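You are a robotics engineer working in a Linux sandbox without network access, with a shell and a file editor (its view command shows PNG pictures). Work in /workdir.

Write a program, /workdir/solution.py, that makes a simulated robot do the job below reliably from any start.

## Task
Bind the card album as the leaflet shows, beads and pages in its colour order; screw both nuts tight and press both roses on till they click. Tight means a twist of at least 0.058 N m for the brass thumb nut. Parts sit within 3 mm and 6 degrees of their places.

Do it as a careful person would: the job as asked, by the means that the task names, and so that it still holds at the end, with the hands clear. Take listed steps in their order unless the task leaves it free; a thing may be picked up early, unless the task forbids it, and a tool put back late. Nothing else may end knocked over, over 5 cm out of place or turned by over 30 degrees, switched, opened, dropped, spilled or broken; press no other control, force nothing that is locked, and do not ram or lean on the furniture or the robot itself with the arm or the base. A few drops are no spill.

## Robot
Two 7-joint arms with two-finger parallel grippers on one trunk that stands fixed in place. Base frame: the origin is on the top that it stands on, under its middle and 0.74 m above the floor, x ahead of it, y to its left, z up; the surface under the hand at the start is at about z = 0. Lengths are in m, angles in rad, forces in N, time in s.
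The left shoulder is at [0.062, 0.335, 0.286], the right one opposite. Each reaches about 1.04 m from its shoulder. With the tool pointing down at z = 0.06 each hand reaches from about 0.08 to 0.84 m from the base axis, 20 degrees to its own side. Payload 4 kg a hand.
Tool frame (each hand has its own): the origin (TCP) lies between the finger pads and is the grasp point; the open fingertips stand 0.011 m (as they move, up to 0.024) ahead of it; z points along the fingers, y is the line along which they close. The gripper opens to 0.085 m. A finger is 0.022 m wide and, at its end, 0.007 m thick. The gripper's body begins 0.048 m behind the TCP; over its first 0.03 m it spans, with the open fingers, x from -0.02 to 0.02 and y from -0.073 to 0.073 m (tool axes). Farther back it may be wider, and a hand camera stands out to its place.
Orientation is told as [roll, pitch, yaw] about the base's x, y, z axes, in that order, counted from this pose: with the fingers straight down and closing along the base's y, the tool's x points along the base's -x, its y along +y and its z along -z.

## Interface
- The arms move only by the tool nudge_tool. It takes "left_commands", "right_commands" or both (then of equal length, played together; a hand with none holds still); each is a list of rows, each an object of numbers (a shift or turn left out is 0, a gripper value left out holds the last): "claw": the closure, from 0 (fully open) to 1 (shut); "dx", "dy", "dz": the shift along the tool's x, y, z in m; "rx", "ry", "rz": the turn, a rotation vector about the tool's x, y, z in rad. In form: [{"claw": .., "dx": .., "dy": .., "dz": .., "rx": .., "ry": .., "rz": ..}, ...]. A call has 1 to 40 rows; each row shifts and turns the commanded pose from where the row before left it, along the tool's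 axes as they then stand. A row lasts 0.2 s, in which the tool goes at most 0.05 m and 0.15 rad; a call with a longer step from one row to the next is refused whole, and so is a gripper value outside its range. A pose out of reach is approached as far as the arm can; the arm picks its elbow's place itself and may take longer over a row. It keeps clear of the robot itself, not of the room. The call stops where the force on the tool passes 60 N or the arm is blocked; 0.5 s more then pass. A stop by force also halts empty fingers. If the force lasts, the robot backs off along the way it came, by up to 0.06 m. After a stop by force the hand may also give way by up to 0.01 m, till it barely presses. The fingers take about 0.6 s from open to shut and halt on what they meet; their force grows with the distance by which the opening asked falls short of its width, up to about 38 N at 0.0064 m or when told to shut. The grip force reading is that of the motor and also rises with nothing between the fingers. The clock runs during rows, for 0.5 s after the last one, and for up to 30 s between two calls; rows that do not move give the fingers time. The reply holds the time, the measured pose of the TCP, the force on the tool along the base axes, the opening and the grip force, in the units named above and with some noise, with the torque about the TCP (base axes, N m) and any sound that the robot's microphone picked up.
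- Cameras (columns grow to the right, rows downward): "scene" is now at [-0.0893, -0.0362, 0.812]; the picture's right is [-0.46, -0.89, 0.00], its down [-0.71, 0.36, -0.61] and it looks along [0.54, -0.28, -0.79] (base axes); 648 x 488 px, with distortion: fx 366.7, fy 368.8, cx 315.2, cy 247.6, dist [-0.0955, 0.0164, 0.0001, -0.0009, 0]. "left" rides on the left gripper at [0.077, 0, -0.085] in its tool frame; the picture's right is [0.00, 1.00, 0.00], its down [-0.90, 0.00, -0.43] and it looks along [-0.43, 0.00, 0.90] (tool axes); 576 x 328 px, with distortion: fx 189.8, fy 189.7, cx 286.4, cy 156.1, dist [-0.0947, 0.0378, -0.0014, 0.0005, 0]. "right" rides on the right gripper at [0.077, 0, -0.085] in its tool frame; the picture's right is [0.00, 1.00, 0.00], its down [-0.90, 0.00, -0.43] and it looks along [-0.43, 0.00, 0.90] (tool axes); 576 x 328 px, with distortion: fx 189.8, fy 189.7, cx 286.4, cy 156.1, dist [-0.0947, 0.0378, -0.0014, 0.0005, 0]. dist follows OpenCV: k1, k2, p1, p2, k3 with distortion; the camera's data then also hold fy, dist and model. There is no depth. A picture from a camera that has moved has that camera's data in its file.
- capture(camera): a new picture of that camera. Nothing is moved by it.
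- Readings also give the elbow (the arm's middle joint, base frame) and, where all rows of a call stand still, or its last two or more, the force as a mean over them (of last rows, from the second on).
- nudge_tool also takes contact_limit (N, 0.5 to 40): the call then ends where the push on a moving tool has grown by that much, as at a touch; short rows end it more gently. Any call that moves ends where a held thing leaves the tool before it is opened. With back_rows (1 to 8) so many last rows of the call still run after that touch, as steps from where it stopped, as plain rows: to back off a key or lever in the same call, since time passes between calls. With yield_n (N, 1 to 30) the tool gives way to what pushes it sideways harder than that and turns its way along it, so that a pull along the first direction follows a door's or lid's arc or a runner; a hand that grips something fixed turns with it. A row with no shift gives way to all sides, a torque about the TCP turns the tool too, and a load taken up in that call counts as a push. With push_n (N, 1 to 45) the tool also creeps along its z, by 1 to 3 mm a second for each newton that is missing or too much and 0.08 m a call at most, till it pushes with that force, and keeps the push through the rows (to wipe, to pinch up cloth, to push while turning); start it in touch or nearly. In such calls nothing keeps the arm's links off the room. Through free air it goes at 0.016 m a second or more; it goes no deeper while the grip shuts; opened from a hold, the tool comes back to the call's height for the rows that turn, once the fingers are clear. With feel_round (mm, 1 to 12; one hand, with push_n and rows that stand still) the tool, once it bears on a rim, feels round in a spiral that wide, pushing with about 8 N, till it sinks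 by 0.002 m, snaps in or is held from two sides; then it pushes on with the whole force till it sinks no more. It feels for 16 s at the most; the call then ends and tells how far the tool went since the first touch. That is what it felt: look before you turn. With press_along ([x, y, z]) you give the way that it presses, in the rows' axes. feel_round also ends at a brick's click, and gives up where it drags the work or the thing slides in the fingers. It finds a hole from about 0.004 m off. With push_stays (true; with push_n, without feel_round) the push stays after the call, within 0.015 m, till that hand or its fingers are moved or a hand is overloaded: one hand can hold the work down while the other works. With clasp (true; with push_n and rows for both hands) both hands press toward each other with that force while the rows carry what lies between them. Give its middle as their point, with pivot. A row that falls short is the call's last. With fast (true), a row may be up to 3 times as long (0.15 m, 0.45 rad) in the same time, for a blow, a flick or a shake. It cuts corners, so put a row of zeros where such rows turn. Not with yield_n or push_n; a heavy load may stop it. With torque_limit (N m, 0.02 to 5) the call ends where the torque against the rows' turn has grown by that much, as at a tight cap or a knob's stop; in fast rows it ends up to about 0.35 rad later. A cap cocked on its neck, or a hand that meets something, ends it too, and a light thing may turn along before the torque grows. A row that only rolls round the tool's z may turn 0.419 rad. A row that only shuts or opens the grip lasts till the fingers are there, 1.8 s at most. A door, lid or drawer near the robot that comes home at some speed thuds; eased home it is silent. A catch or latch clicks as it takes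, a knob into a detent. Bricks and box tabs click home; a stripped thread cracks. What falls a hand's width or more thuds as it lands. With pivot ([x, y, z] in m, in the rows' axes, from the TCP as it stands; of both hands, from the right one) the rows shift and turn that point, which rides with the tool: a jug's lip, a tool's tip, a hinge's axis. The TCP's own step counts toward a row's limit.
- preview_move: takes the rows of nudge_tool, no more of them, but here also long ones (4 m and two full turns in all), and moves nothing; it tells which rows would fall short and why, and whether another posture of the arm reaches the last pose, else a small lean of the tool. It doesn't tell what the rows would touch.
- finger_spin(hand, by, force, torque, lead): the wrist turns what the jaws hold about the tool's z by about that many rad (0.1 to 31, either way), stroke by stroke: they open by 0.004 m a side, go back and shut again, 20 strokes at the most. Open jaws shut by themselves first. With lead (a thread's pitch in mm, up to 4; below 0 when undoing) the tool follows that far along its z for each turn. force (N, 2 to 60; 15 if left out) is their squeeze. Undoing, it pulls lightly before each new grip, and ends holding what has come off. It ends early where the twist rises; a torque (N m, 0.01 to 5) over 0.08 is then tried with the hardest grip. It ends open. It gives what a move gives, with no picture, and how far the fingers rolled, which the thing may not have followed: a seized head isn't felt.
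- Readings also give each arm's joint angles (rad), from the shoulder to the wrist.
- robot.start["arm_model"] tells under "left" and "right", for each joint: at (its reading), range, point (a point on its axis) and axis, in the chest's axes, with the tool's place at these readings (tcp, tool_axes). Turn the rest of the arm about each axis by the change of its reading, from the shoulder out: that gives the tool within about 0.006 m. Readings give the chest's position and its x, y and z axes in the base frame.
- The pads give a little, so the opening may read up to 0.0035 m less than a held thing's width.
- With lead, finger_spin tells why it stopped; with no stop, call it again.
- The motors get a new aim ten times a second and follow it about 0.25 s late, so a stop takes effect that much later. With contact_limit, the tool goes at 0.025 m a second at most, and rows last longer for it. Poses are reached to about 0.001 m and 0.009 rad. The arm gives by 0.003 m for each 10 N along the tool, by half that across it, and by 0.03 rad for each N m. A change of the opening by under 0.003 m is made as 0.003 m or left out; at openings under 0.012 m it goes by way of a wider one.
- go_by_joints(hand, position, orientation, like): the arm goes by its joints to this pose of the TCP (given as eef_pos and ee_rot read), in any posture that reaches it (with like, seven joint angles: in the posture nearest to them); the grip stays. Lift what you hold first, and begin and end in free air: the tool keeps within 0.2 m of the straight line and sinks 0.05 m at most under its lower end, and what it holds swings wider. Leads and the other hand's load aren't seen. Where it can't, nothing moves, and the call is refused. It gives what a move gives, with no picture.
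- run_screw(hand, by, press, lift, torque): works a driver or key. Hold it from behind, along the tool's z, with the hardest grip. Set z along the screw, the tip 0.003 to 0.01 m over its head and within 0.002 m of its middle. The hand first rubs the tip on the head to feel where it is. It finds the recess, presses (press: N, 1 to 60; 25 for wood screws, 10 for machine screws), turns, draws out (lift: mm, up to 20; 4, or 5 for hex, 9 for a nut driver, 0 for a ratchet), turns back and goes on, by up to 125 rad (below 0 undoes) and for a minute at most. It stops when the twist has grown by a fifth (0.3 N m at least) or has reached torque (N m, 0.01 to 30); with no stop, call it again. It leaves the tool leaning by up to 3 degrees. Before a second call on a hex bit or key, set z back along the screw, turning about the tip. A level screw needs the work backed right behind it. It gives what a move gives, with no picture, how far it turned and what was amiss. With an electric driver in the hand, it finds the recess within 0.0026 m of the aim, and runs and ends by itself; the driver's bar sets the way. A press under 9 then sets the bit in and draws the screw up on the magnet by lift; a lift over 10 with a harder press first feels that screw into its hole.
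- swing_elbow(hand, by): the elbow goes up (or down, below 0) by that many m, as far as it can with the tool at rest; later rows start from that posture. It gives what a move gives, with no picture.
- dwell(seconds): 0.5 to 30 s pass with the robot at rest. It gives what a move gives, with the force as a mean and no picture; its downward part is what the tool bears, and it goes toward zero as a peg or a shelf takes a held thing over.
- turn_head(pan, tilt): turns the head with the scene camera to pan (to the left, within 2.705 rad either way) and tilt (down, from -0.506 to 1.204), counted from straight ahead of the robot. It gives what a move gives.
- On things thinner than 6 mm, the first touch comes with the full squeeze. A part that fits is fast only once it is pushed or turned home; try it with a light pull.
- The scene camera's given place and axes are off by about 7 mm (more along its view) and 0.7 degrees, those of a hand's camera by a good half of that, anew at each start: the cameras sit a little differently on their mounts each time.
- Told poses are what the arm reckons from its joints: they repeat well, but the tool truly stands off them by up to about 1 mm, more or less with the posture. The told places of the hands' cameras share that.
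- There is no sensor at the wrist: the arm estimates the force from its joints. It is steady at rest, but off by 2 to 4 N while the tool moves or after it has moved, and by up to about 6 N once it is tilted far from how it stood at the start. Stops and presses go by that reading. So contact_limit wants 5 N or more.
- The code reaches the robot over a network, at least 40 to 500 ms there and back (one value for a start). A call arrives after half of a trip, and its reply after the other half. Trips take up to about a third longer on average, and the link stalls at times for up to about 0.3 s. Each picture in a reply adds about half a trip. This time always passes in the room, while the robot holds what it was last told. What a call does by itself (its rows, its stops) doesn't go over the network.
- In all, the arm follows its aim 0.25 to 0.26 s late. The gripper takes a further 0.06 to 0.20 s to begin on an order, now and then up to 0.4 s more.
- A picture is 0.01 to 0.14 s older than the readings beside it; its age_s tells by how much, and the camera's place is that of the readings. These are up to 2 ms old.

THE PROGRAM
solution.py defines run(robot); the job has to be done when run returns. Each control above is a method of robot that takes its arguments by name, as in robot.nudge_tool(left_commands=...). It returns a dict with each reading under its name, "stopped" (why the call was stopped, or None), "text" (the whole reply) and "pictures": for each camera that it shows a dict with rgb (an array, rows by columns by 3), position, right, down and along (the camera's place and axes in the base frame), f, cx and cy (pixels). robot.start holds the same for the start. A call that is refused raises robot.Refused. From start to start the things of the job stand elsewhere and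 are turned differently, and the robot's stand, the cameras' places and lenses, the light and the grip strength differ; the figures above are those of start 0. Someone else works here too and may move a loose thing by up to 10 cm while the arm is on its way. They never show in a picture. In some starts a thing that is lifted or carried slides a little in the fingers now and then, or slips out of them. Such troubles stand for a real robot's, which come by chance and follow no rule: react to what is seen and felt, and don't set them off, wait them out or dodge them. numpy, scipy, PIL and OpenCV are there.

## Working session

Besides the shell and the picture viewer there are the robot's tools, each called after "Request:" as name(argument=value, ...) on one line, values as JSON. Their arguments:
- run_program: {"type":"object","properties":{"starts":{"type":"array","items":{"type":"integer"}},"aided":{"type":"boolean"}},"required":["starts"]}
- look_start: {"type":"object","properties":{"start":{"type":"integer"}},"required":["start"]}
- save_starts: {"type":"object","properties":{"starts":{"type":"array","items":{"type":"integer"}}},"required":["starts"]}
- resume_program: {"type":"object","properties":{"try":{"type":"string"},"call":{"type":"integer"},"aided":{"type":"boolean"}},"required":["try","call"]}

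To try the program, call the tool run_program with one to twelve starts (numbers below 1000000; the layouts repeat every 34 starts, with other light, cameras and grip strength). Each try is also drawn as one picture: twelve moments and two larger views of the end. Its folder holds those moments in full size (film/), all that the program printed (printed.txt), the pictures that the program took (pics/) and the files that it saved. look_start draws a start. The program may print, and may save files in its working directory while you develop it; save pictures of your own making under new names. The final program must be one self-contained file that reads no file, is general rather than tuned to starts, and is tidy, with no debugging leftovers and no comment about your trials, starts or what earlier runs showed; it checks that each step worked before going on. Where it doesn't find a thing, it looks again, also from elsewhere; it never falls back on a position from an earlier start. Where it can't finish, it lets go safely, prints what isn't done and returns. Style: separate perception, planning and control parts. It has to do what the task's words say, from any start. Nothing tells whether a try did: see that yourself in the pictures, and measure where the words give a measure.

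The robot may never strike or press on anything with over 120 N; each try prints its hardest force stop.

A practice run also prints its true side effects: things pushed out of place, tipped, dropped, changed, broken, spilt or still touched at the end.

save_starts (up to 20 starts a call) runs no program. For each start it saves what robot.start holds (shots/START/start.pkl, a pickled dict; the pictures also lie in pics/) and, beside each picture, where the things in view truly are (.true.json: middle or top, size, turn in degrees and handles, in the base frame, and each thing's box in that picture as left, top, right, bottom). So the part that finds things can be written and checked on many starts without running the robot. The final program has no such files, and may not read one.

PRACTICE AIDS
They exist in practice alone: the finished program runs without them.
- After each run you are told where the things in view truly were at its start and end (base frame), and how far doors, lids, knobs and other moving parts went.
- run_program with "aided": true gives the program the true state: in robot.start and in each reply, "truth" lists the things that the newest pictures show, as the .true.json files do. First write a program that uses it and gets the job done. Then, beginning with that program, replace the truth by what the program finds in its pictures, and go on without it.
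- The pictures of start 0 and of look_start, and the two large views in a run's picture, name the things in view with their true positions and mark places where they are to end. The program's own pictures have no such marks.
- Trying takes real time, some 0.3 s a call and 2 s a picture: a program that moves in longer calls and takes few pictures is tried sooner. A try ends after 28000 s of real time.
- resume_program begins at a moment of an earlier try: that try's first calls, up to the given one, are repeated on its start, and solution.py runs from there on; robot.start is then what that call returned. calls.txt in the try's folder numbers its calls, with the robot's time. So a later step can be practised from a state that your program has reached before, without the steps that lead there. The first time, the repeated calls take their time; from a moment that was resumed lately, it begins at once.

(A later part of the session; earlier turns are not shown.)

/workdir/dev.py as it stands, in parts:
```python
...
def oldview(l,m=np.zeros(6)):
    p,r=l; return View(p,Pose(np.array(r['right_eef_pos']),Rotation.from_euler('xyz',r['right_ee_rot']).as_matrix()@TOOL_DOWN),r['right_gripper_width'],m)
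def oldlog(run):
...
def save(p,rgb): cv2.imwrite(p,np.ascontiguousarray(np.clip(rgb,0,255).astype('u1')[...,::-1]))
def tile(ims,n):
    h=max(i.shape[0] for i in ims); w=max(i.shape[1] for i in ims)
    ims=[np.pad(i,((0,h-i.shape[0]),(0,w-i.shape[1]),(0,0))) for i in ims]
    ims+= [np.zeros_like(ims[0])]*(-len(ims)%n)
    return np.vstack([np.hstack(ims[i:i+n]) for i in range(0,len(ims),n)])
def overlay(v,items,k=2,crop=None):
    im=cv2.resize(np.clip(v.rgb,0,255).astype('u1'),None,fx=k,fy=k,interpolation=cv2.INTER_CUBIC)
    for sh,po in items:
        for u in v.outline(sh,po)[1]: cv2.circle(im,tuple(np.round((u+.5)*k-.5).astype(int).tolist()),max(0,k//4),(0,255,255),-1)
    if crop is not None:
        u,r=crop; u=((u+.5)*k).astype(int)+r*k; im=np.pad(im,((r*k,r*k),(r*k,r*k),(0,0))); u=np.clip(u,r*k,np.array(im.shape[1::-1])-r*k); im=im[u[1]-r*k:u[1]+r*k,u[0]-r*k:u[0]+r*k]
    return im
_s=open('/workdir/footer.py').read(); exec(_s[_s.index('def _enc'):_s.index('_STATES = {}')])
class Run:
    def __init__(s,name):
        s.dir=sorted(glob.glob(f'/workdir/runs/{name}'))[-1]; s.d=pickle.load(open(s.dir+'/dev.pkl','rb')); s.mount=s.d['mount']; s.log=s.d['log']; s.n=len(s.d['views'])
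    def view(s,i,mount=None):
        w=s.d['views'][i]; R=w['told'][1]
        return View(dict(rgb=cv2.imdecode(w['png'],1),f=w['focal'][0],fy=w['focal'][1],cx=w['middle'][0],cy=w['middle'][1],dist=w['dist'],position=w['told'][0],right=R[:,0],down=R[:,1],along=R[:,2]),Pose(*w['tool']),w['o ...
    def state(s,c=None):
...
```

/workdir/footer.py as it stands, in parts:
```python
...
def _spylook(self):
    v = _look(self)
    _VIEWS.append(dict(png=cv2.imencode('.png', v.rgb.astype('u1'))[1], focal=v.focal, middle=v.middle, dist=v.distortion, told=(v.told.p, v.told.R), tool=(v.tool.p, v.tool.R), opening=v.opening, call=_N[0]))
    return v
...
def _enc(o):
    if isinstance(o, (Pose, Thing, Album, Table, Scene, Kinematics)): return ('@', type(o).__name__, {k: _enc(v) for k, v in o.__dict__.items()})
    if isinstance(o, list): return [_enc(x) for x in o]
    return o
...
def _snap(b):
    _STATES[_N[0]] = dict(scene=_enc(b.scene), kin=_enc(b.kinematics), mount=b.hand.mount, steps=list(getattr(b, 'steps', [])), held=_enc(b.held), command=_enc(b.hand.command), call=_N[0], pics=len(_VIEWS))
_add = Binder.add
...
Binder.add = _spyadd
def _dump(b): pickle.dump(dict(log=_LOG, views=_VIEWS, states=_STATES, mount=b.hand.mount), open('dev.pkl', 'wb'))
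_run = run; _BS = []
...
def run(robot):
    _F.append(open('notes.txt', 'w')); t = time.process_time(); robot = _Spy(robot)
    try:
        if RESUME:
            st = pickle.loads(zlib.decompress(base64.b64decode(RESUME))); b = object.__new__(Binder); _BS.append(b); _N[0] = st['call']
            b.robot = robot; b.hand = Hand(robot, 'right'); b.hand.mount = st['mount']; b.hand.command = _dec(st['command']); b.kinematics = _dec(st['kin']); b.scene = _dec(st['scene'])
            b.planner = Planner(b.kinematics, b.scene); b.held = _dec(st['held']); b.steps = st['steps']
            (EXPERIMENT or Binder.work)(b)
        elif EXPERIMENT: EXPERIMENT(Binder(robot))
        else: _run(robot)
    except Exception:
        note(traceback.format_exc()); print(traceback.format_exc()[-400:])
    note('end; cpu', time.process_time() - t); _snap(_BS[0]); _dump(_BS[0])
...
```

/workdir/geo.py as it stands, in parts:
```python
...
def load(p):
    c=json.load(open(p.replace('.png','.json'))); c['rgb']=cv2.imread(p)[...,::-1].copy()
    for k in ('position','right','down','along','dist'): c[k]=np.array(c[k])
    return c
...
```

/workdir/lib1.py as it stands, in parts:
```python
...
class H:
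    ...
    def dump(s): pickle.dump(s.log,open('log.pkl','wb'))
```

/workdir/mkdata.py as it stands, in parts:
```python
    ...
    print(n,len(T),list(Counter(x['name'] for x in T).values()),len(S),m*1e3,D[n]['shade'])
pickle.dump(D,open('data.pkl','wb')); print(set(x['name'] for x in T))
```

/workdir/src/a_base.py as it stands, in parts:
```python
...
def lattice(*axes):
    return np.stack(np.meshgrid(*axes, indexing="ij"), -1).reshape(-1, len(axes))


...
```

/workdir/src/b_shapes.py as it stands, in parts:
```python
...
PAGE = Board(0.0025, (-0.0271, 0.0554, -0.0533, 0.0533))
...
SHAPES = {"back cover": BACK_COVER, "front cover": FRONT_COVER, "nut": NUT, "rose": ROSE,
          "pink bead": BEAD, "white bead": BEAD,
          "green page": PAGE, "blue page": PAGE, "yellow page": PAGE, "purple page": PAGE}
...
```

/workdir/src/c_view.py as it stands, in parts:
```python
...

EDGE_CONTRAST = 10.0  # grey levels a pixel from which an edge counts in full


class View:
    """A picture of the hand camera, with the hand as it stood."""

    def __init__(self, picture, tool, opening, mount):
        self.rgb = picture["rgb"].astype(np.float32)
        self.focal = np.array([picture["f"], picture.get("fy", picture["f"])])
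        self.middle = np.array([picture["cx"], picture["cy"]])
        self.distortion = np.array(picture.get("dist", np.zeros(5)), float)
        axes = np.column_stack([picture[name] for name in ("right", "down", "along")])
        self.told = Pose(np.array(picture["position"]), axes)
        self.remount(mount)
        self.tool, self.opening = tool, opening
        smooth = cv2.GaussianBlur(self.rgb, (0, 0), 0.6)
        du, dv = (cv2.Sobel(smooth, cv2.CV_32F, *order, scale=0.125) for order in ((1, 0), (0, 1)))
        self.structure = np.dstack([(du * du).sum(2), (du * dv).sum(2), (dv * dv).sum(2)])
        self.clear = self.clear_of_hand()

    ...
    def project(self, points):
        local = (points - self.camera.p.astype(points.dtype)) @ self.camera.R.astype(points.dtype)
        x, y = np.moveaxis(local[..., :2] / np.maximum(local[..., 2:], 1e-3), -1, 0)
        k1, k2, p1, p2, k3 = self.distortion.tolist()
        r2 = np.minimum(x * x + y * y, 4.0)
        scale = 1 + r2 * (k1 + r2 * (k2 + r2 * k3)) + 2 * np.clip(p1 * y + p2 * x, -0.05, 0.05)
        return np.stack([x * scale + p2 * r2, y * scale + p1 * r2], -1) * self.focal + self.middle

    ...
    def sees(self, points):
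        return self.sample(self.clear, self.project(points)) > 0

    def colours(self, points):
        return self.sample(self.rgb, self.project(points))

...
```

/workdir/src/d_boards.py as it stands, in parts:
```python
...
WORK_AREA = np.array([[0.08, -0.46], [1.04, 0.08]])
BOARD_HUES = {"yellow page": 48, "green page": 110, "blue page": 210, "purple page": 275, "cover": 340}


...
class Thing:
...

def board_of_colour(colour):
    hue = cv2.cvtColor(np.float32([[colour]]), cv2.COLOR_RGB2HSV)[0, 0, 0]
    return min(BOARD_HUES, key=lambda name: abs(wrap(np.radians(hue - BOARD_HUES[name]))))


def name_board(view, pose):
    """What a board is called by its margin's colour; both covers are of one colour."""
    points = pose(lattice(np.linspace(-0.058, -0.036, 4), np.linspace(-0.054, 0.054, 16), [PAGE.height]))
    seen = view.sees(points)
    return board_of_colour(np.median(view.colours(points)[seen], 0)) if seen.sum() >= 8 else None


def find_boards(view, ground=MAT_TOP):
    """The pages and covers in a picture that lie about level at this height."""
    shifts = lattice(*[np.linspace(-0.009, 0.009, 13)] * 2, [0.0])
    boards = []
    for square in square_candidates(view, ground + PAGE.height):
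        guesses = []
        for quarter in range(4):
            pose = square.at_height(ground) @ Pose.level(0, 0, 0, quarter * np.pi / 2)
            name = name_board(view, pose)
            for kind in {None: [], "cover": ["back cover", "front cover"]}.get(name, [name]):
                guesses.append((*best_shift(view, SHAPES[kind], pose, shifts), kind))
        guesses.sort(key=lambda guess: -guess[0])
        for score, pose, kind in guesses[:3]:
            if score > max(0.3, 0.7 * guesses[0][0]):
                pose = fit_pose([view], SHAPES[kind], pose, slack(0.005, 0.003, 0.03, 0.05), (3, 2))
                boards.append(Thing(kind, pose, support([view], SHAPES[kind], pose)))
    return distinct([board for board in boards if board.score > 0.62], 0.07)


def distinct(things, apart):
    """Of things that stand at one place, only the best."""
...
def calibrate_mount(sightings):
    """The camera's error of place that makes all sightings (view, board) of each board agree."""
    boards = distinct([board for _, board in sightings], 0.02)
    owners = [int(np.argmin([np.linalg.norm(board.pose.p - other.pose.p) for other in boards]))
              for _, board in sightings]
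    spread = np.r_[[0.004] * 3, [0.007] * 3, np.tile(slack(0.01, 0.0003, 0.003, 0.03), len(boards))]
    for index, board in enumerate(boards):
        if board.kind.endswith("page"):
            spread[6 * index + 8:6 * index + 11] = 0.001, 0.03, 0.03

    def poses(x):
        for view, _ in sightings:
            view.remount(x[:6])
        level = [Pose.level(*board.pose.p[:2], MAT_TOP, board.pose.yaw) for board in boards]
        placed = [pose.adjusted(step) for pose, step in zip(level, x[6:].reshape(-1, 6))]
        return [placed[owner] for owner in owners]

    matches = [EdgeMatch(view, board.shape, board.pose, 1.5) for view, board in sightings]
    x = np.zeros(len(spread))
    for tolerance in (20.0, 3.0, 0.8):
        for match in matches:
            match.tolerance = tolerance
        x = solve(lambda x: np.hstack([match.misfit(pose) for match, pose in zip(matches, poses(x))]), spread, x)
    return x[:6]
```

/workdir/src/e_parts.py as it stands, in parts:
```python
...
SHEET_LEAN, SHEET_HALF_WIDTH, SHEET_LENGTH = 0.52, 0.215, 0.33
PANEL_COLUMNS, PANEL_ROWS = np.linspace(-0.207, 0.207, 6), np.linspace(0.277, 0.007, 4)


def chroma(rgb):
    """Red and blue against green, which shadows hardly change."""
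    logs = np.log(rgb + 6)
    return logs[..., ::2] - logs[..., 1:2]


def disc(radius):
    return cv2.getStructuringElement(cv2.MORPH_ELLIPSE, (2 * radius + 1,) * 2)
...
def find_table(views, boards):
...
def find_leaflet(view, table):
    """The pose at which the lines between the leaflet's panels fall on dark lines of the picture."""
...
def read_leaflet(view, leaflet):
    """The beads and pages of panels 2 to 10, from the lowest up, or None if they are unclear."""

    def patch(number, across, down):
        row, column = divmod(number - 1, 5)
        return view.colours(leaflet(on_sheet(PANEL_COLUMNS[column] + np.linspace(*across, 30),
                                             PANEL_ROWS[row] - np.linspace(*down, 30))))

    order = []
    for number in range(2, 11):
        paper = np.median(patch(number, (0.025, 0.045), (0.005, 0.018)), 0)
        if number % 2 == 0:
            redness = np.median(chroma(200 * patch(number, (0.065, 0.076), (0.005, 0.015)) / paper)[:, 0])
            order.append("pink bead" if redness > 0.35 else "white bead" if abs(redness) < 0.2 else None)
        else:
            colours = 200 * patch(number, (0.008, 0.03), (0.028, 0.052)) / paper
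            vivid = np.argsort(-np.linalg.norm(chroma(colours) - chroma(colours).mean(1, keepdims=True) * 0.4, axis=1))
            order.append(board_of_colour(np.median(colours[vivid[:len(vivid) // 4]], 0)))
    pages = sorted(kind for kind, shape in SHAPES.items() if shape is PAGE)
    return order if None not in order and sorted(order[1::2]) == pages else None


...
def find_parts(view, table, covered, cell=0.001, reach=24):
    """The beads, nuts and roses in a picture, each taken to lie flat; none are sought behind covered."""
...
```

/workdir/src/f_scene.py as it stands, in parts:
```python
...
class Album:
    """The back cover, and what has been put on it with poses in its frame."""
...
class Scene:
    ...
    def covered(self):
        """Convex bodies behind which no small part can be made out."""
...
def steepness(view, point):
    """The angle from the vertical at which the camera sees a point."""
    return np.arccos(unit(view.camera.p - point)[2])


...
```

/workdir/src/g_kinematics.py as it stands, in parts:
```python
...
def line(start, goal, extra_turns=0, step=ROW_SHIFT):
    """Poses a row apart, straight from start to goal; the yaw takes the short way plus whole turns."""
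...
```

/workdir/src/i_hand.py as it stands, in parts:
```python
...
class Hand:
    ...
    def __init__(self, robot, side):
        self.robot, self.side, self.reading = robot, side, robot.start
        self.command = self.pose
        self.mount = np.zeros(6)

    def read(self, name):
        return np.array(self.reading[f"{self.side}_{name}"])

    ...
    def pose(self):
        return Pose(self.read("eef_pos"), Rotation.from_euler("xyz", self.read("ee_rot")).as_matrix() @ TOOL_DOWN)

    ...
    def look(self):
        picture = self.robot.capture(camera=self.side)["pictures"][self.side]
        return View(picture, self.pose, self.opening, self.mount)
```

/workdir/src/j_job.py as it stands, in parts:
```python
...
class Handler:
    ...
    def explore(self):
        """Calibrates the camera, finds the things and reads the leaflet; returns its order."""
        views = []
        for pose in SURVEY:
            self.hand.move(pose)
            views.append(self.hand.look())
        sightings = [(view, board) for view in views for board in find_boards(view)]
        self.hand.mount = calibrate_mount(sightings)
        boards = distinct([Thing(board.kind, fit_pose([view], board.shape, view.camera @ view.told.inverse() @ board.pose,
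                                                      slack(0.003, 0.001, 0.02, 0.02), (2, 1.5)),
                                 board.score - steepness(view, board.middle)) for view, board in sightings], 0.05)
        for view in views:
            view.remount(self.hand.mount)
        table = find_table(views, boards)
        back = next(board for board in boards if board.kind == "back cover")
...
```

```bash
cd /workdir; cat > t4.py <<'E'
from dev import *
D=pickle.load(open('data.pkl','rb'))
import matplotlib; matplotlib.use('Agg'); import matplotlib.pyplot as plt
E
python t4.py; cat > t4.py <<'E'
from dev import *
D=pickle.load(open('data.pkl','rb'))
for n in ('007_start0','007_start31'): D[n]=dict(mount=Run(n).mount)
def matshade(views):
    s=np.vstack([chroma(v.rgb[::3,::3][(v.clear[::3,::3]>0)&(v.rgb[::3,::3,1]>35)]) for v in views])
    return np.median(s[(s[:,0]<-0.05)&(s[:,1]<0.15)],0)
B=[];P=[]
for n,d in D.items():
    r=Run(n); V=[r.view(i,d['mount']) for i in range(7)]; sh=matshade(V); print(n,sh)
    S=[(v,b) for v in V for b in find_boards(v)]
    for v,b in S:
        pts=b.pose(lattice(np.linspace(-0.058,-0.036,4),np.linspace(-0.054,0.054,16),[PAGE.height])); s=v.sees(pts); c=np.median(v.colours(pts)[s],0)
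        B.append((n,b.kind,b.pose.p,chroma(c)-sh,c))
    boards=distinct([b for v,b in S],.05); d['boards']=[_enc(b) for b in boards]; d['shade']=sh
    table=find_table(V,boards); d['table']=_enc(table)
    try: lf,sc=find_leaflet(r.view(7,d['mount']),table); d['leaflet']=_enc(lf); print('  ',round(sc,2),table.mat.p,table.mat_half,round(table.right_edge,3),table.shades[0]-sh,table.shades[1]-sh,[o.split()[0] for o in read_leaflet(r.view(7,d['mount']),lf) or []])
    except Exception as e: print(e)
pickle.dump(D,open('data.pkl','wb'))
im=np.full((900,900,3),255,'u1')
for n,k,p,c,rgb in B:
    u=(int(300+c[0]*350),int(550-c[1]*350)); cv2.circle(im,u,4,tuple(map(int,rgb)),-1); cv2.putText(im,k[0],u,0,.3,(0,0,0))
for g in np.arange(-1,2.1,.5): cv2.line(im,(int(300+g*350),0),(int(300+g*350),900),(200,200,200)); cv2.line(im,(0,int(550-g*350)),(900,int(550-g*350)),(200,200,200))
save('v/b.png',im)
for name,sel in dict(cover=lambda p:.42<p[0]<.7,blue=lambda p:p[0]<.42 and p[1]<-.2,yellow=lambda p:p[0]<.42 and p[1]>-.2,green=lambda p:p[0]>.7 and p[1]>-.17,purple=lambda p:p[0]>.7 and p[1]<-.17).items():
    c=np.array([b[3] for b in B if sel(b[2])]); print(name,len(c),np.median(c,0),c.min(0),c.max(0))
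E
python t4.py
```

```text
008_start105 [-0.3417 -0.2271]Traceback (most recent call last):
  File "/workdir/t4.py", line 3, in <module>
    import matplotlib; matplotlib.use('Agg'); import matplotlib.pyplot as plt
    ^^^^^^^^^^^^^^^^^
ModuleNotFoundError: No module named 'matplotlib'
Traceback (most recent call last):
  File "/workdir/t4.py", line 14, in <module>
    boards=distinct([b for v,b in S],.05); d['boards']=[_enc(b) for b in boards]; d['shade']=sh
                                                        ^^^^
NameError: name '_enc' is not defined
```

View /workdir/v/b.png

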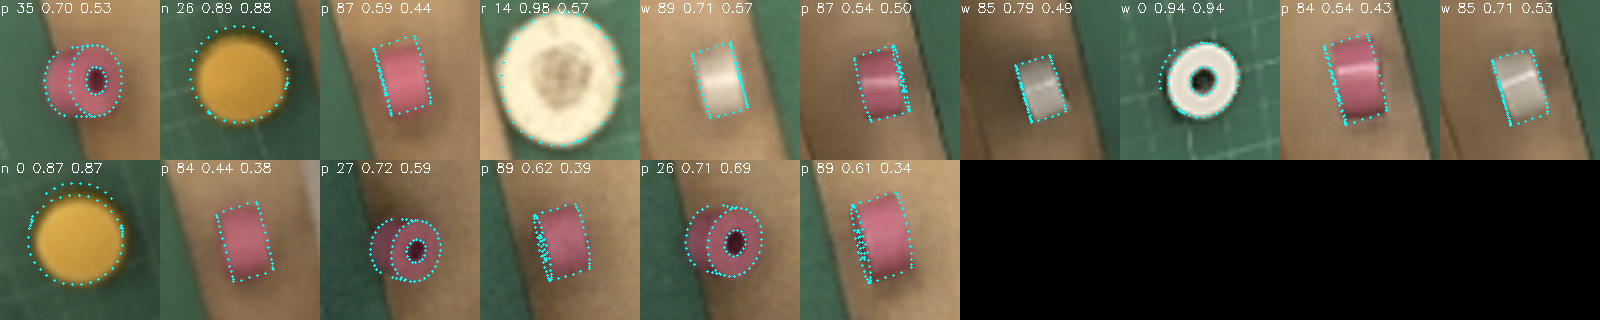

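```bash
cd /workdir; sed -i '1a from dev import _enc,_dec' t4.py; python t4.py
```

```text
008_start105 [-0.3417 -0.2271]
   0.4 [ 0.6091 -0.2005  0.    ] [0.3491 0.1785] -0.415 [-0.0036  0.0013] [ 0.5143 -0.0808] ['pink', 'green', 'white', 'blue', 'pink', 'yellow', 'white', 'purple', 'pink']
008_start106 [-0.3425 -0.2263]
   0.41 [ 0.5545 -0.1969  0.    ] [0.3489 0.1782] -0.413 [-0.0046  0.0014] [ 0.5457 -0.0842] ['pink', 'green', 'white', 'blue', 'pink', 'yellow', 'white', 'purple', 'pink']
008_start107 [-0.4111 -0.1681]
   0.42 [ 0.5595 -0.2005  0.    ] [0.349  0.1785] -0.413 [-0.0054  0.0001] [ 0.5171 -0.0938] ['pink', 'green', 'white', 'blue', 'pink', 'yellow', 'white', 'purple', 'pink']
008_start108 [-0.381  -0.1996]
   0.52 [ 0.5582 -0.2005  0.    ] [0.3492 0.1785] -0.415 [-0.0045  0.0009] [ 0.5295 -0.0829] ['pink', 'green', 'white', 'blue', 'pink', 'yellow', 'white', 'purple', 'pink']
008_start110 [-0.3279 -0.2729]
   0.45 [ 0.559 -0.199  0.   ] [0.3485 0.1785] -0.413 [-0.0018  0.0007] [ 0.5111 -0.074 ] ['pink', 'green', 'white', 'blue', 'pink', 'yellow', 'white', 'purple', 'pink']
008_start111 [-0.3321 -0.2231]
   0.45 [ 0.5594 -0.199   0.    ] [0.3489 0.1785] -0.413 [-0.002   0.0008] [ 0.5336 -0.092 ] ['pink', 'green', 'white', 'blue', 'pink', 'yellow', 'white', 'purple', 'pink']
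008_start112 [-0.2914 -0.2536]
   0.49 [ 0.5676 -0.2017  0.    ] [0.3494 0.1786] -0.414 [-0.0027  0.0013] [ 0.5179 -0.0592] ['pink', 'green', 'white', 'blue', 'pink', 'yellow', 'white', 'purple', 'pink']
008_start113 [-0.3635 -0.2185]
   0.52 [ 0.5459 -0.2044  0.    ] [0.3493 0.1789] -0.411 [-0.0039  0.0006] [ 0.5109 -0.1108] ['pink', 'green', 'white', 'blue', 'pink', 'yellow', 'white', 'purple', 'pink']
008_start115 [-0.3299 -0.2657]
   0.36 [ 0.56   -0.2008  0.    ] [0.3485 0.178 ] -0.415 [-0.0028  0.0007] [ 0.5116 -0.0782] ['pink', 'green', 'white', 'blue', 'pink', 'yellow', 'white', 'purple', 'pink']
008_start116 [-0.3421 -0.2253]
   0.48 [ 0.558  -0.1986  0.    ] [0.3494 0.1788] -0.413 [-0.0019  0.0016] [ 0.5314 -0.0984] ['pink', 'green', 'white', 'blue', 'pink', 'yellow', 'white', 'purple', 'pink']
008_start117 [-0.3277 -0.2043]
   0.44 [ 0.5591 -0.199   0.    ] [0.3486 0.1785] -0.413 [-0.0017  0.0014] [ 0.5272 -0.0778] ['pink', 'green', 'white', 'blue', 'pink', 'yellow', 'white', 'purple', 'pink']
008_start119 [-0.3386 -0.2076]
   0.34 [ 0.5599 -0.2018  0.    ] [0.3485 0.1781] -0.416 [-0.0031  0.0005] [ 0.5237 -0.0904] ['pink', 'green', 'white', 'blue', 'pink', 'yellow', 'white', 'purple', 'pink']
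007_start0 [-0.2159 -0.2966]
   0.42 [ 0.5602 -0.199   0.    ] [0.3483 0.1782] -0.413 [-0.0026  0.0017] [ 0.4771 -0.0667] ['pink', 'green', 'white', 'blue', 'pink', 'yellow', 'white', 'purple', 'pink']
007_start31 [-0.3272 -0.2545]
   0.5 [ 0.4706 -0.2027  0.    ] [0.3487 0.1784] -0.413 [-0.0023 -0.0004] [ 0.5022 -0.0891] ['pink', 'green', 'white', 'blue', 'pink', 'yellow', 'white', 'purple', 'pink']
cover 151 [0.8864 0.3073] [0.8496 0.2381] [0.9216 0.3304]
blue 42 [0.1494 0.4133] [0.1135 0.2476] [0.2986 0.4432]
yellow 55 [ 0.5136 -0.5389] [ 0.0124 -0.5748] [ 0.5394 -0.0093]
green 23 [ 0.1391 -0.0625] [ 0.1294 -0.0995] [0.3597 0.1335]
purple 35 [0.6533 0.547 ] [0.6377 0.5242] [0.669  0.5961]
```

View /workdir/v/b.png

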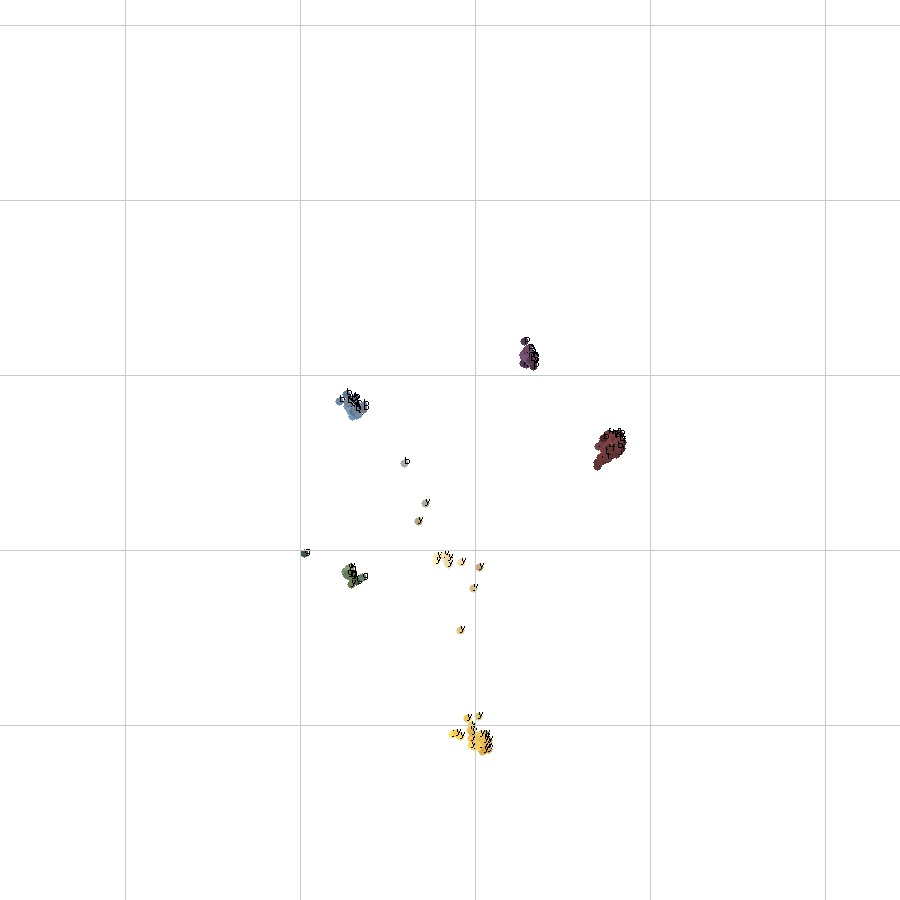

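```bash
cd /workdir; cat > t4.py <<'E'
from dev import *
from dev import _enc,_dec
D=pickle.load(open('data.pkl','rb'))
PR=np.array([[.886,.307],[.15,.413],[.51,-.54],[.14,-.06],[.653,.547]]); ims=[]
for n,d in D.items():
    r=Run(n); V=[r.view(i,d['mount']) for i in range(7)]; sh=d['shade']
    for v in V:
      for b in find_boards(v):
        pts=b.pose(lattice(np.linspace(-0.058,-0.036,4),np.linspace(-0.054,0.054,16),[PAGE.height])); s=v.sees(pts); c=np.median(v.colours(pts)[s],0)
        if np.linalg.norm(PR-(chroma(c)-sh),axis=1).min()>.12:
            im=overlay(v,[(b.shape,b.pose)],2,(v.project(b.middle),75)).copy(); cv2.putText(im,'%s %.2f'%(b.kind,b.score),(5,15),0,.5,(255,255,255)); ims.append(im)
save('v/b.png',tile(ims,6))
E
python t4.py
```

```text
(no output)
```

View /workdir/v/b.png

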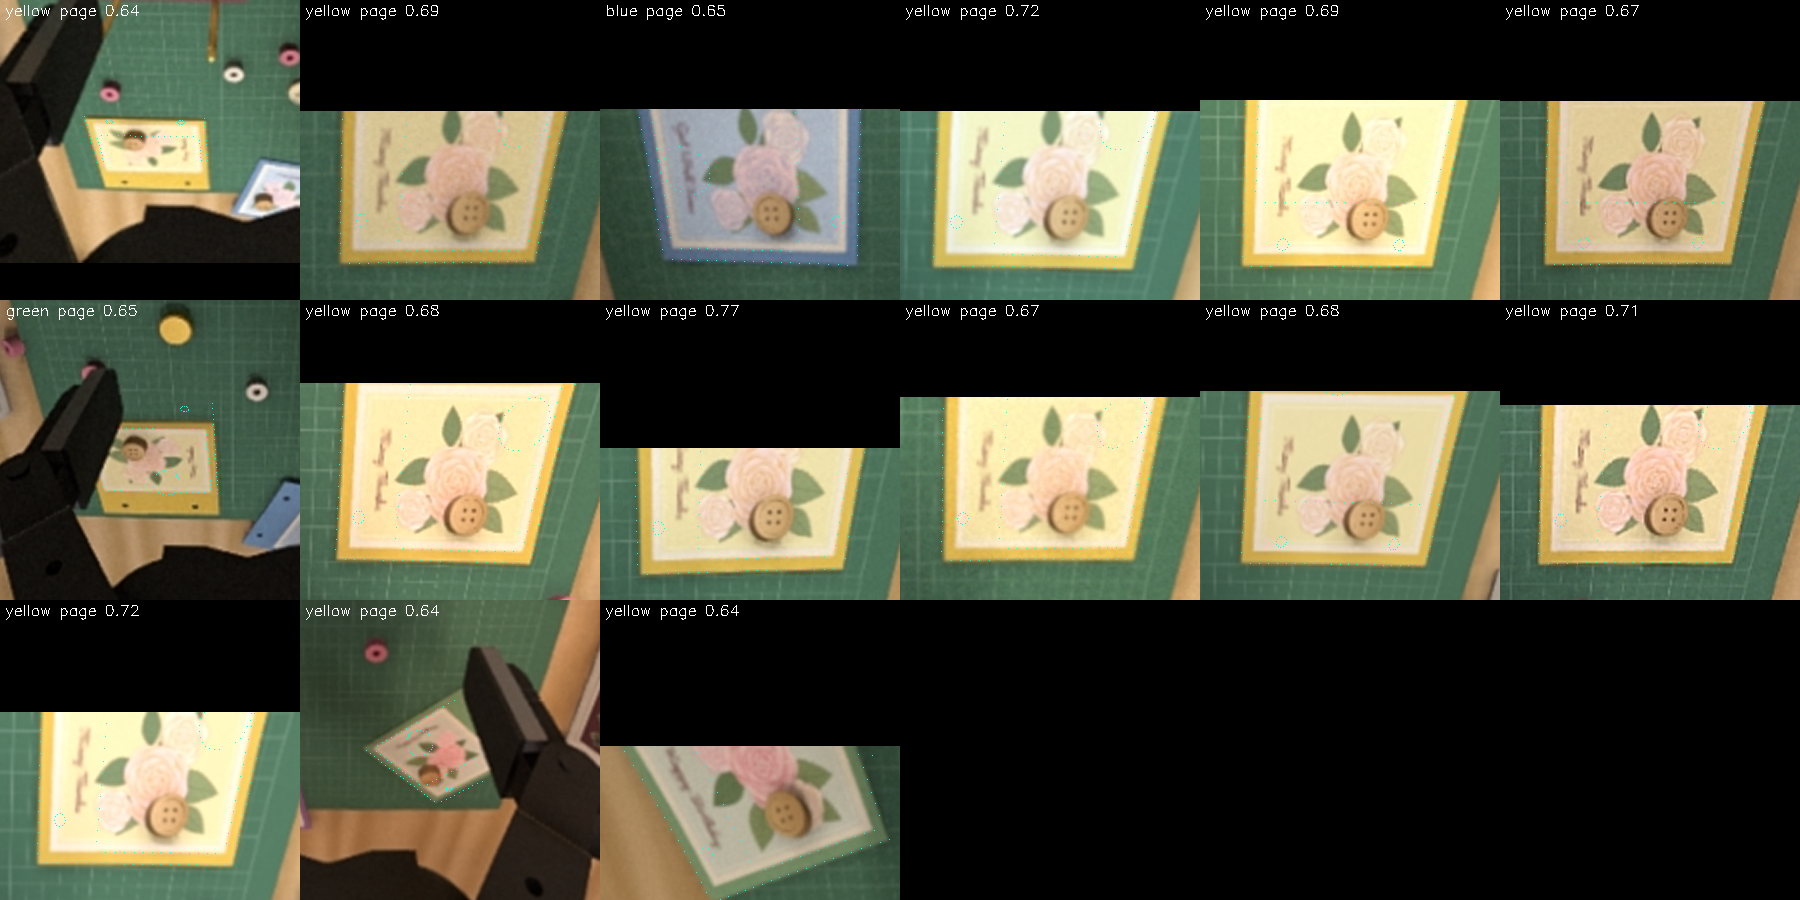

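```bash
cd /workdir; python - <<'E'
import re
def sub(f,a,b,n=1):
    s=open(f).read(); assert a in s,(f,a); open(f,'w').write(s.replace(a,b,n))
sub('src/c_view.py','''EDGE_CONTRAST = 10.0  # grey levels a pixel from which an edge counts in full

''','''EDGE_CONTRAST = 10.0  # grey levels a pixel from which an edge counts in full
SHADES = {"mat": (-0.34, -0.22), "wood": (0.18, -0.30), "paper": (0.05, -0.17), "cover": (0.55, 0.09),
          "green page": (-0.20, -0.28), "blue page": (-0.19, 0.19), "yellow page": (0.17, -0.76),
          "purple page": (0.31, 0.33)}


def chroma(rgb):
    """Red and blue against green, which shadows hardly change."""
    logs = np.log(rgb + 6)
    return logs[..., ::2] - logs[..., 1:2]


def colour_gains(views):
    """The factors that take the colour cast out of pictures that show much of the green mat."""
    shades = np.vstack([chroma(view.rgb[(view.clear > 0) & (view.rgb[..., 1] > 35)][::7]) for view in views])
    red, blue = SHADES["mat"] - np.median(shades[(shades[:, 0] < -0.05) & (shades[:, 1] < 0.15)], 0)
    return np.exp([red, 0.0, blue]).astype(np.float32)

''')
sub('src/c_view.py','def __init__(self, picture, tool, opening, mount):\n        self.rgb = picture["rgb"].astype(np.float32)','def __init__(self, picture, tool, opening, mount, gains):\n        self.rgb = picture["rgb"].astype(np.float32) * gains')
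sub('src/e_parts.py','''def chroma(rgb):
    """Red and blue against green, which shadows hardly change."""
    logs = np.log(rgb + 6)
    return logs[..., ::2] - logs[..., 1:2]


''','')
sub('src/d_boards.py','BOARD_HUES = {"yellow page": 48, "green page": 110, "blue page": 210, "purple page": 275, "cover": 340}\n','')
s=open('src/d_boards.py').read(); a=s.index('def board_of_colour'); b=s.index('def find_boards')
s=s[:a]+'''def boards_by_margin(view, pose):
    """Which boards have a margin of the colour seen at this pose."""
    points = pose(lattice(np.linspace(-0.058, -0.036, 4), np.linspace(-0.054, 0.054, 16), [PAGE.height]))
    seen = view.sees(points)
    if seen.sum() < 8:
        return []
    shade = chroma(np.median(view.colours(points)[seen], 0))
    name = min(SHADES, key=lambda name: np.linalg.norm(shade - SHADES[name]))
    return [kind for kind in SHAPES if kind.endswith(name) and np.linalg.norm(shade - SHADES[name]) < 0.25]


'''+s[b:]
s=s.replace('''            name = name_board(view, pose)
            for kind in {None: [], "cover": ["back cover", "front cover"]}.get(name, [name]):
''','''            for kind in boards_by_margin(view, pose):
''').replace('[0.004] * 3, [0.007] * 3','0.004, 0.004, 0.007, [0.007] * 3')
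open('src/d_boards.py','w').write(s)
sub('src/e_parts.py','np.linspace(0.277, 0.007, 4)\n','np.linspace(0.277, 0.007, 4)\nPRINTED_HUES = {"yellow page": 48, "green page": 110, "blue page": 210, "purple page": 275}\n')
sub('src/e_parts.py','''            vivid = np.argsort(-np.linalg.norm(chroma(colours) - chroma(colours).mean(1, keepdims=True) * 0.4, axis=1))
            order.append(board_of_colour(np.median(colours[vivid[:len(vivid) // 4]], 0)))
    pages = sorted(kind for kind, shape in SHAPES.items() if shape is PAGE)
    return order if None not in order and sorted(order[1::2]) == pages else None''','''            hue, saturation, _ = cv2.cvtColor(np.float32([colours]), cv2.COLOR_RGB2HSV)[0].T
            hue = np.radians(hue[saturation >= np.percentile(saturation, 75)])
            order.append(max(PRINTED_HUES, key=lambda name: np.cos(hue - np.radians(PRINTED_HUES[name])).sum()))
    return order if None not in order and sorted(order[1::2]) == sorted(PRINTED_HUES) else None''')
sub('src/i_hand.py','self.mount = np.zeros(6)','self.mount, self.gains = np.zeros(6), np.ones(3, np.float32)')
sub('src/i_hand.py','self.opening, self.mount)','self.opening, self.mount, self.gains)')
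sub('src/j_job.py','''        sightings = [(view''','''        self.hand.gains = colour_gains(views)
        for view in views:
            view.rgb *= self.hand.gains
        sightings = [(view''')
sub('footer.py',"v.rgb.astype('u1')","np.round(v.rgb/self.gains).astype('u1')")
sub('footer.py',"mount=b.hand.mount, steps","mount=b.hand.mount, gains=b.hand.gains, steps")
sub('footer.py',"mount=b.hand.mount), open","mount=b.hand.mount, gains=b.hand.gains), open")
sub('footer.py',"b.hand.mount = st['mount'];","b.hand.mount = st['mount']; b.hand.gains = st['gains'];")
sub('dev.py',"s.mount=s.d['mount'];","s.mount=s.d['mount']; s.gains=s.d.get('gains',np.ones(3,'f'));")
sub('dev.py',"s.mount if mount is None else mount)","s.mount if mount is None else mount,s.gains)")
sub('dev.py',"r['right_gripper_width'],m)","r['right_gripper_width'],m,np.ones(3,'f'))")
s=open('dev.py').read().replace('_enc','enc').replace('_dec','dec').replace("exec(_s[_s.index('def enc'):_s.index('_STATES = {}')])","exec(_s[_s.index('def _enc'):_s.index('_STATES = {}')].replace('_enc','enc').replace('_dec','dec'))")
s+='''
def dataset():
    D=pickle.load(open('/workdir/data.pkl','rb'))
    for n,d in D.items():
        r=Run(n); r.mount=d['mount']; r.gains=colour_gains([r.view(i) for i in range(7)]); yield n,d,r
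'''
open('dev.py','w').write(s)
E
cat > t4.py <<'E'
from dev import *
import dev
F=[];ims=[]
def spy(own,radius,area):
    F.append([own,radius,area]); return 'rose'
dev.name_part=spy
OUT=[]
for n,d,r in dataset():
    V=[r.view(i) for i in range(7)]
    S=[(v,b) for v in V for b in find_boards(v)]; boards=distinct([Thing(b.kind,b.pose,b.score-steepness(v,b.middle)) for v,b in S],.05)
    table=find_table(V,boards); lf=dec(d['leaflet'])
    print(n,len(S),sorted(b.kind.split()[0] for b in boards),read_leaflet(r.view(7),lf)[1::2])
    back=[b for b in boards if b.kind=='back cover'][0]; boards.remove(back)
    sc=Scene(table,lf,Album(back.pose),boards); d['scene']=enc(sc); OUT.append((n,d))
    for i,v in enumerate(V):
        k=len(F); P=find_parts(v,table,sc.covered())
        for p,f in zip(P,F[k:]): f+=[n,i,p.middle,v.camera.p,overlay(v,[],2,(v.project(p.middle),20))]
pickle.dump(dict(OUT),open('data.pkl','wb')); pickle.dump(F,open('feat.pkl','wb'))
E
python t4.py
```

```text
008_start105 21 ['back', 'blue', 'front', 'green', 'purple', 'yellow'] ['green page', 'blue page', 'yellow page', 'purple page']
008_start106 21 ['back', 'blue', 'front', 'green', 'purple', 'yellow'] ['green page', 'blue page', 'yellow page', 'purple page']
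008_start107 26 ['back', 'blue', 'front', 'green', 'purple', 'yellow'] ['green page', 'blue page', 'yellow page', 'purple page']
008_start108 22 ['back', 'blue', 'front', 'green', 'purple', 'yellow'] ['green page', 'blue page', 'yellow page', 'purple page']
008_start110 19 ['back', 'blue', 'front', 'green', 'purple', 'yellow'] ['green page', 'blue page', 'yellow page', 'purple page']
008_start111 17 ['back', 'blue', 'front', 'green', 'purple', 'yellow'] ['green page', 'blue page', 'yellow page', 'purple page']
008_start112 23 ['back', 'blue', 'front', 'green', 'purple', 'yellow'] ['green page', 'blue page', 'yellow page', 'purple page']
008_start113 22 ['back', 'blue', 'front', 'green', 'purple', 'yellow'] ['green page', 'blue page', 'yellow page', 'purple page']
008_start115 18 ['back', 'blue', 'front', 'green', 'purple', 'yellow'] ['green page', 'blue page', 'yellow page', 'purple page']
008_start116 19 ['back', 'blue', 'front', 'green', 'purple', 'yellow'] ['green page', 'blue page', 'yellow page', 'purple page']
008_start117 21 ['back', 'blue', 'front', 'green', 'purple', 'yellow'] ['green page', 'blue page', 'yellow page', 'purple page']
008_start119 19 ['back', 'blue', 'front', 'green', 'purple', 'yellow'] ['green page', 'blue page', 'yellow page', 'purple page']
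007_start0 25 ['back', 'blue', 'front', 'green', 'purple', 'yellow'] ['green page', 'blue page', 'yellow page', 'purple page']
007_start31 19 ['back', 'blue', 'front', 'green', 'purple', 'yellow'] ['green page', 'blue page', 'yellow page', 'purple page']
```

```bash
cd /workdir; cat > t5.py <<'E'
from dev import *
F=pickle.load(open('feat.pkl','rb')); print(len(F))
im=np.full((800,1600,3),200,'u1')
for own,radius,area,n,i,p,eye,crop in F:
    c=np.median(chroma(own),0); col=tuple(map(int,np.clip(np.median(own,0),0,255))); big=radius>.0123 or area>.00056
    u=(int(250+c[0]*500),int(200-c[1]*500)); cv2.circle(im,u,4 if big else 2,col,-1); cv2.circle(im,u,5 if big else 3,(0,0,0),1)
    u=(int(850+radius*40000),int(780-area*700000)); cv2.circle(im,u,3,col,-1); cv2.circle(im,u,4,(0,0,0),1)
for g in np.arange(-1.25,1.01,.25): cv2.line(im,(int(250+g*500),0),(int(250+g*500),900),(150,150,150) if g else (0,0,0)); cv2.line(im,(0,int(200-g*500)),(800,int(200-g*500)),(150,150,150) if g else (0,0,0))
for g in range(0,19,2): cv2.line(im,(850+40*g,0),(850+40*g,800),(150,150,150)); cv2.putText(im,str(g),(850+40*g,795),0,.4,(0,0,0))
for g in range(0,1100,100): cv2.line(im,(850,int(780-g*.7)),(1600,int(780-g*.7)),(150,150,150)); cv2.putText(im,str(g),(815,int(780-g*.7)),0,.4,(0,0,0))
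save('v/b.png',im)
E
python t5.py
```

```text
559
```

View /workdir/v/b.png

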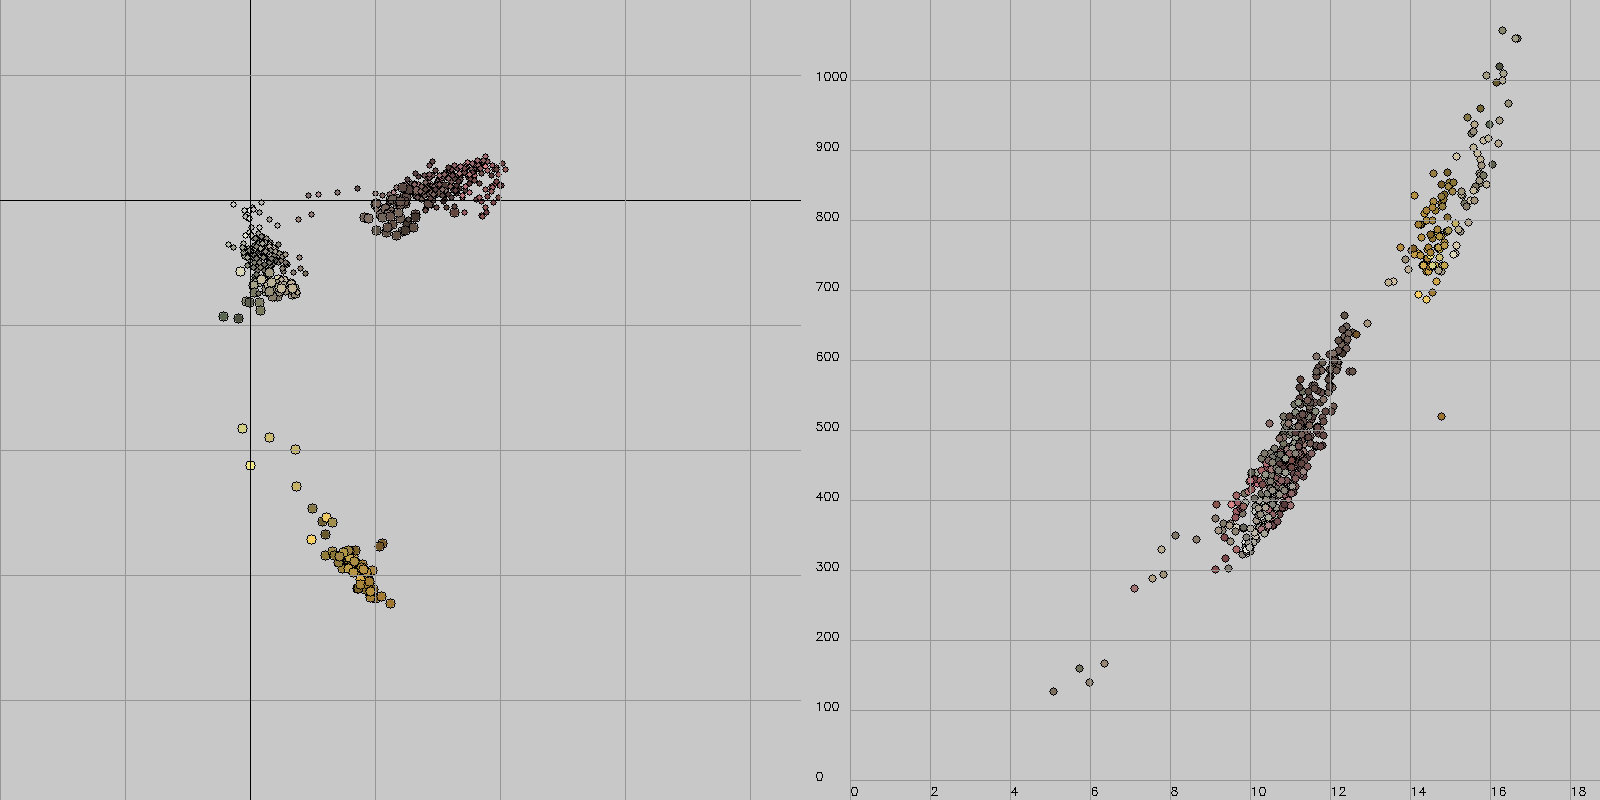

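```bash
cd /workdir; cat > t5.py <<'E'
from dev import *
F=pickle.load(open('feat.pkl','rb'))
pk=np.array([np.percentile(chroma(f[0]).sum(1),85) for f in F]); br=np.array([np.percentile(chroma(f[0])[:,1],35) for f in F])
print(np.histogram(pk,np.arange(-.7,.9,.05))[0]); print(np.histogram(br,np.arange(-1,.2,.05))[0])
ims=[]
for k in np.argsort(pk):
    f=F[k]
    if .03<pk[k]<.3 or -.6<br[k]<-.25 or f[1]<.009 or .0126<f[1]<.0137:
        im=cv2.resize(f[-1],None,fx=1.5,fy=1.5); cv2.putText(im,'%.2f %.2f %.0f'%(pk[k],br[k],f[1]*1e3),(2,12),0,.4,(255,255,255)); cv2.putText(im,f[3][9:]+' %d'%f[4],(2,115),0,.4,(255,255,255)); ims.append(im)
save('v/b.png',tile(ims,12))
E
python t5.py
```

```text
[  0   0   0   0  37  29   5   0   1   1   1   5  55 158   9   2   2   0   1   2   2   0   1   6  12  42 135  53   0   0   0]
[  0   0   0  16  44   6   2   1   1   1   2   0   0   0   4  15  76 137 136 106  12   0   0]
```

View /workdir/v/b.png

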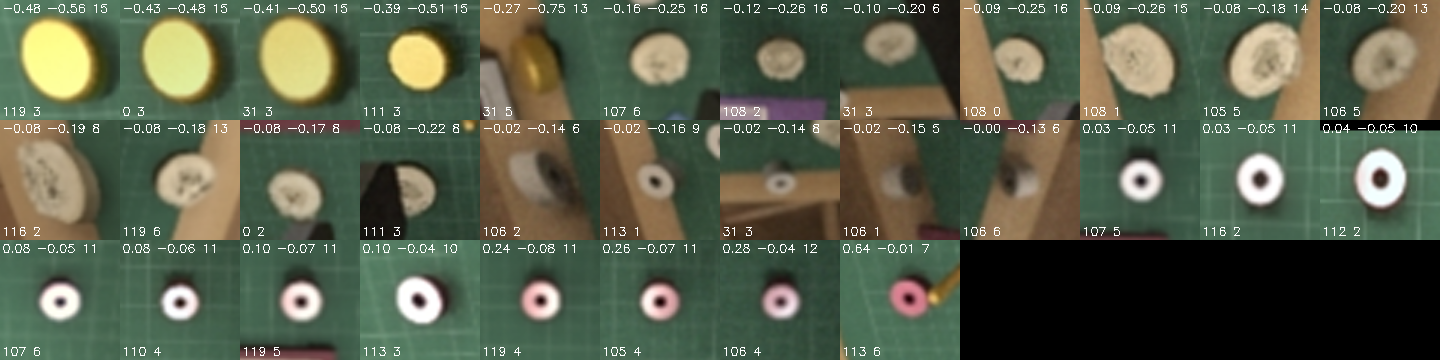

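```bash
cd /workdir; cat > t5.py <<'E'
from dev import *
F=pickle.load(open('feat.pkl','rb'))
pk=np.array([np.percentile(chroma(f[0]).sum(1),85) for f in F]); br=np.array([np.percentile(chroma(f[0])[:,1],35) for f in F])
lab=np.array([max(pk[j] for j,g in enumerate(F) if g[3]==f[3] and np.linalg.norm((g[5]-f[5])[:2])<.012)>.3 for f in F])
for q in (85,93,97):
  for w in (1,.5):
    x=np.array([np.percentile(chroma(f[0])@[1,w],q) for f in F]); print(q,w,np.sort(x[lab])[:10],np.sort(x[~lab&(br>-.38)])[-6:])
E
python t5.py
```

```text
85 1 [0.0303 0.0305 0.0414 0.0764 0.0823 0.1004 0.1026 0.2378 0.259  0.2796] [0.0007 0.006  0.0079 0.012  0.0136 0.0236]
85 0.5 [0.0318 0.0366 0.0487 0.0814 0.0815 0.1018 0.1147 0.2423 0.2605 0.2607] [0.0382 0.0412 0.0437 0.0438 0.0541 0.0562]
93 1 [0.045  0.0605 0.0854 0.1168 0.1298 0.1351 0.2094 0.2812 0.3011 0.3227] [0.0088 0.0124 0.0133 0.0187 0.0211 0.0306]
93 0.5 [0.0495 0.0631 0.1021 0.1182 0.1414 0.1452 0.1942 0.2784 0.2933 0.3059] [0.0446 0.046  0.0465 0.0473 0.0603 0.0635]
97 1 [0.0859 0.0912 0.1541 0.1592 0.1701 0.1704 0.2899 0.3497 0.3869 0.3901] [0.0186 0.0198 0.0202 0.0241 0.026  0.033 ]
97 0.5 [0.0792 0.1143 0.1555 0.179  0.1864 0.2001 0.2699 0.3454 0.3683 0.3721] [0.0545 0.058  0.06   0.0604 0.0655 0.0666]
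```

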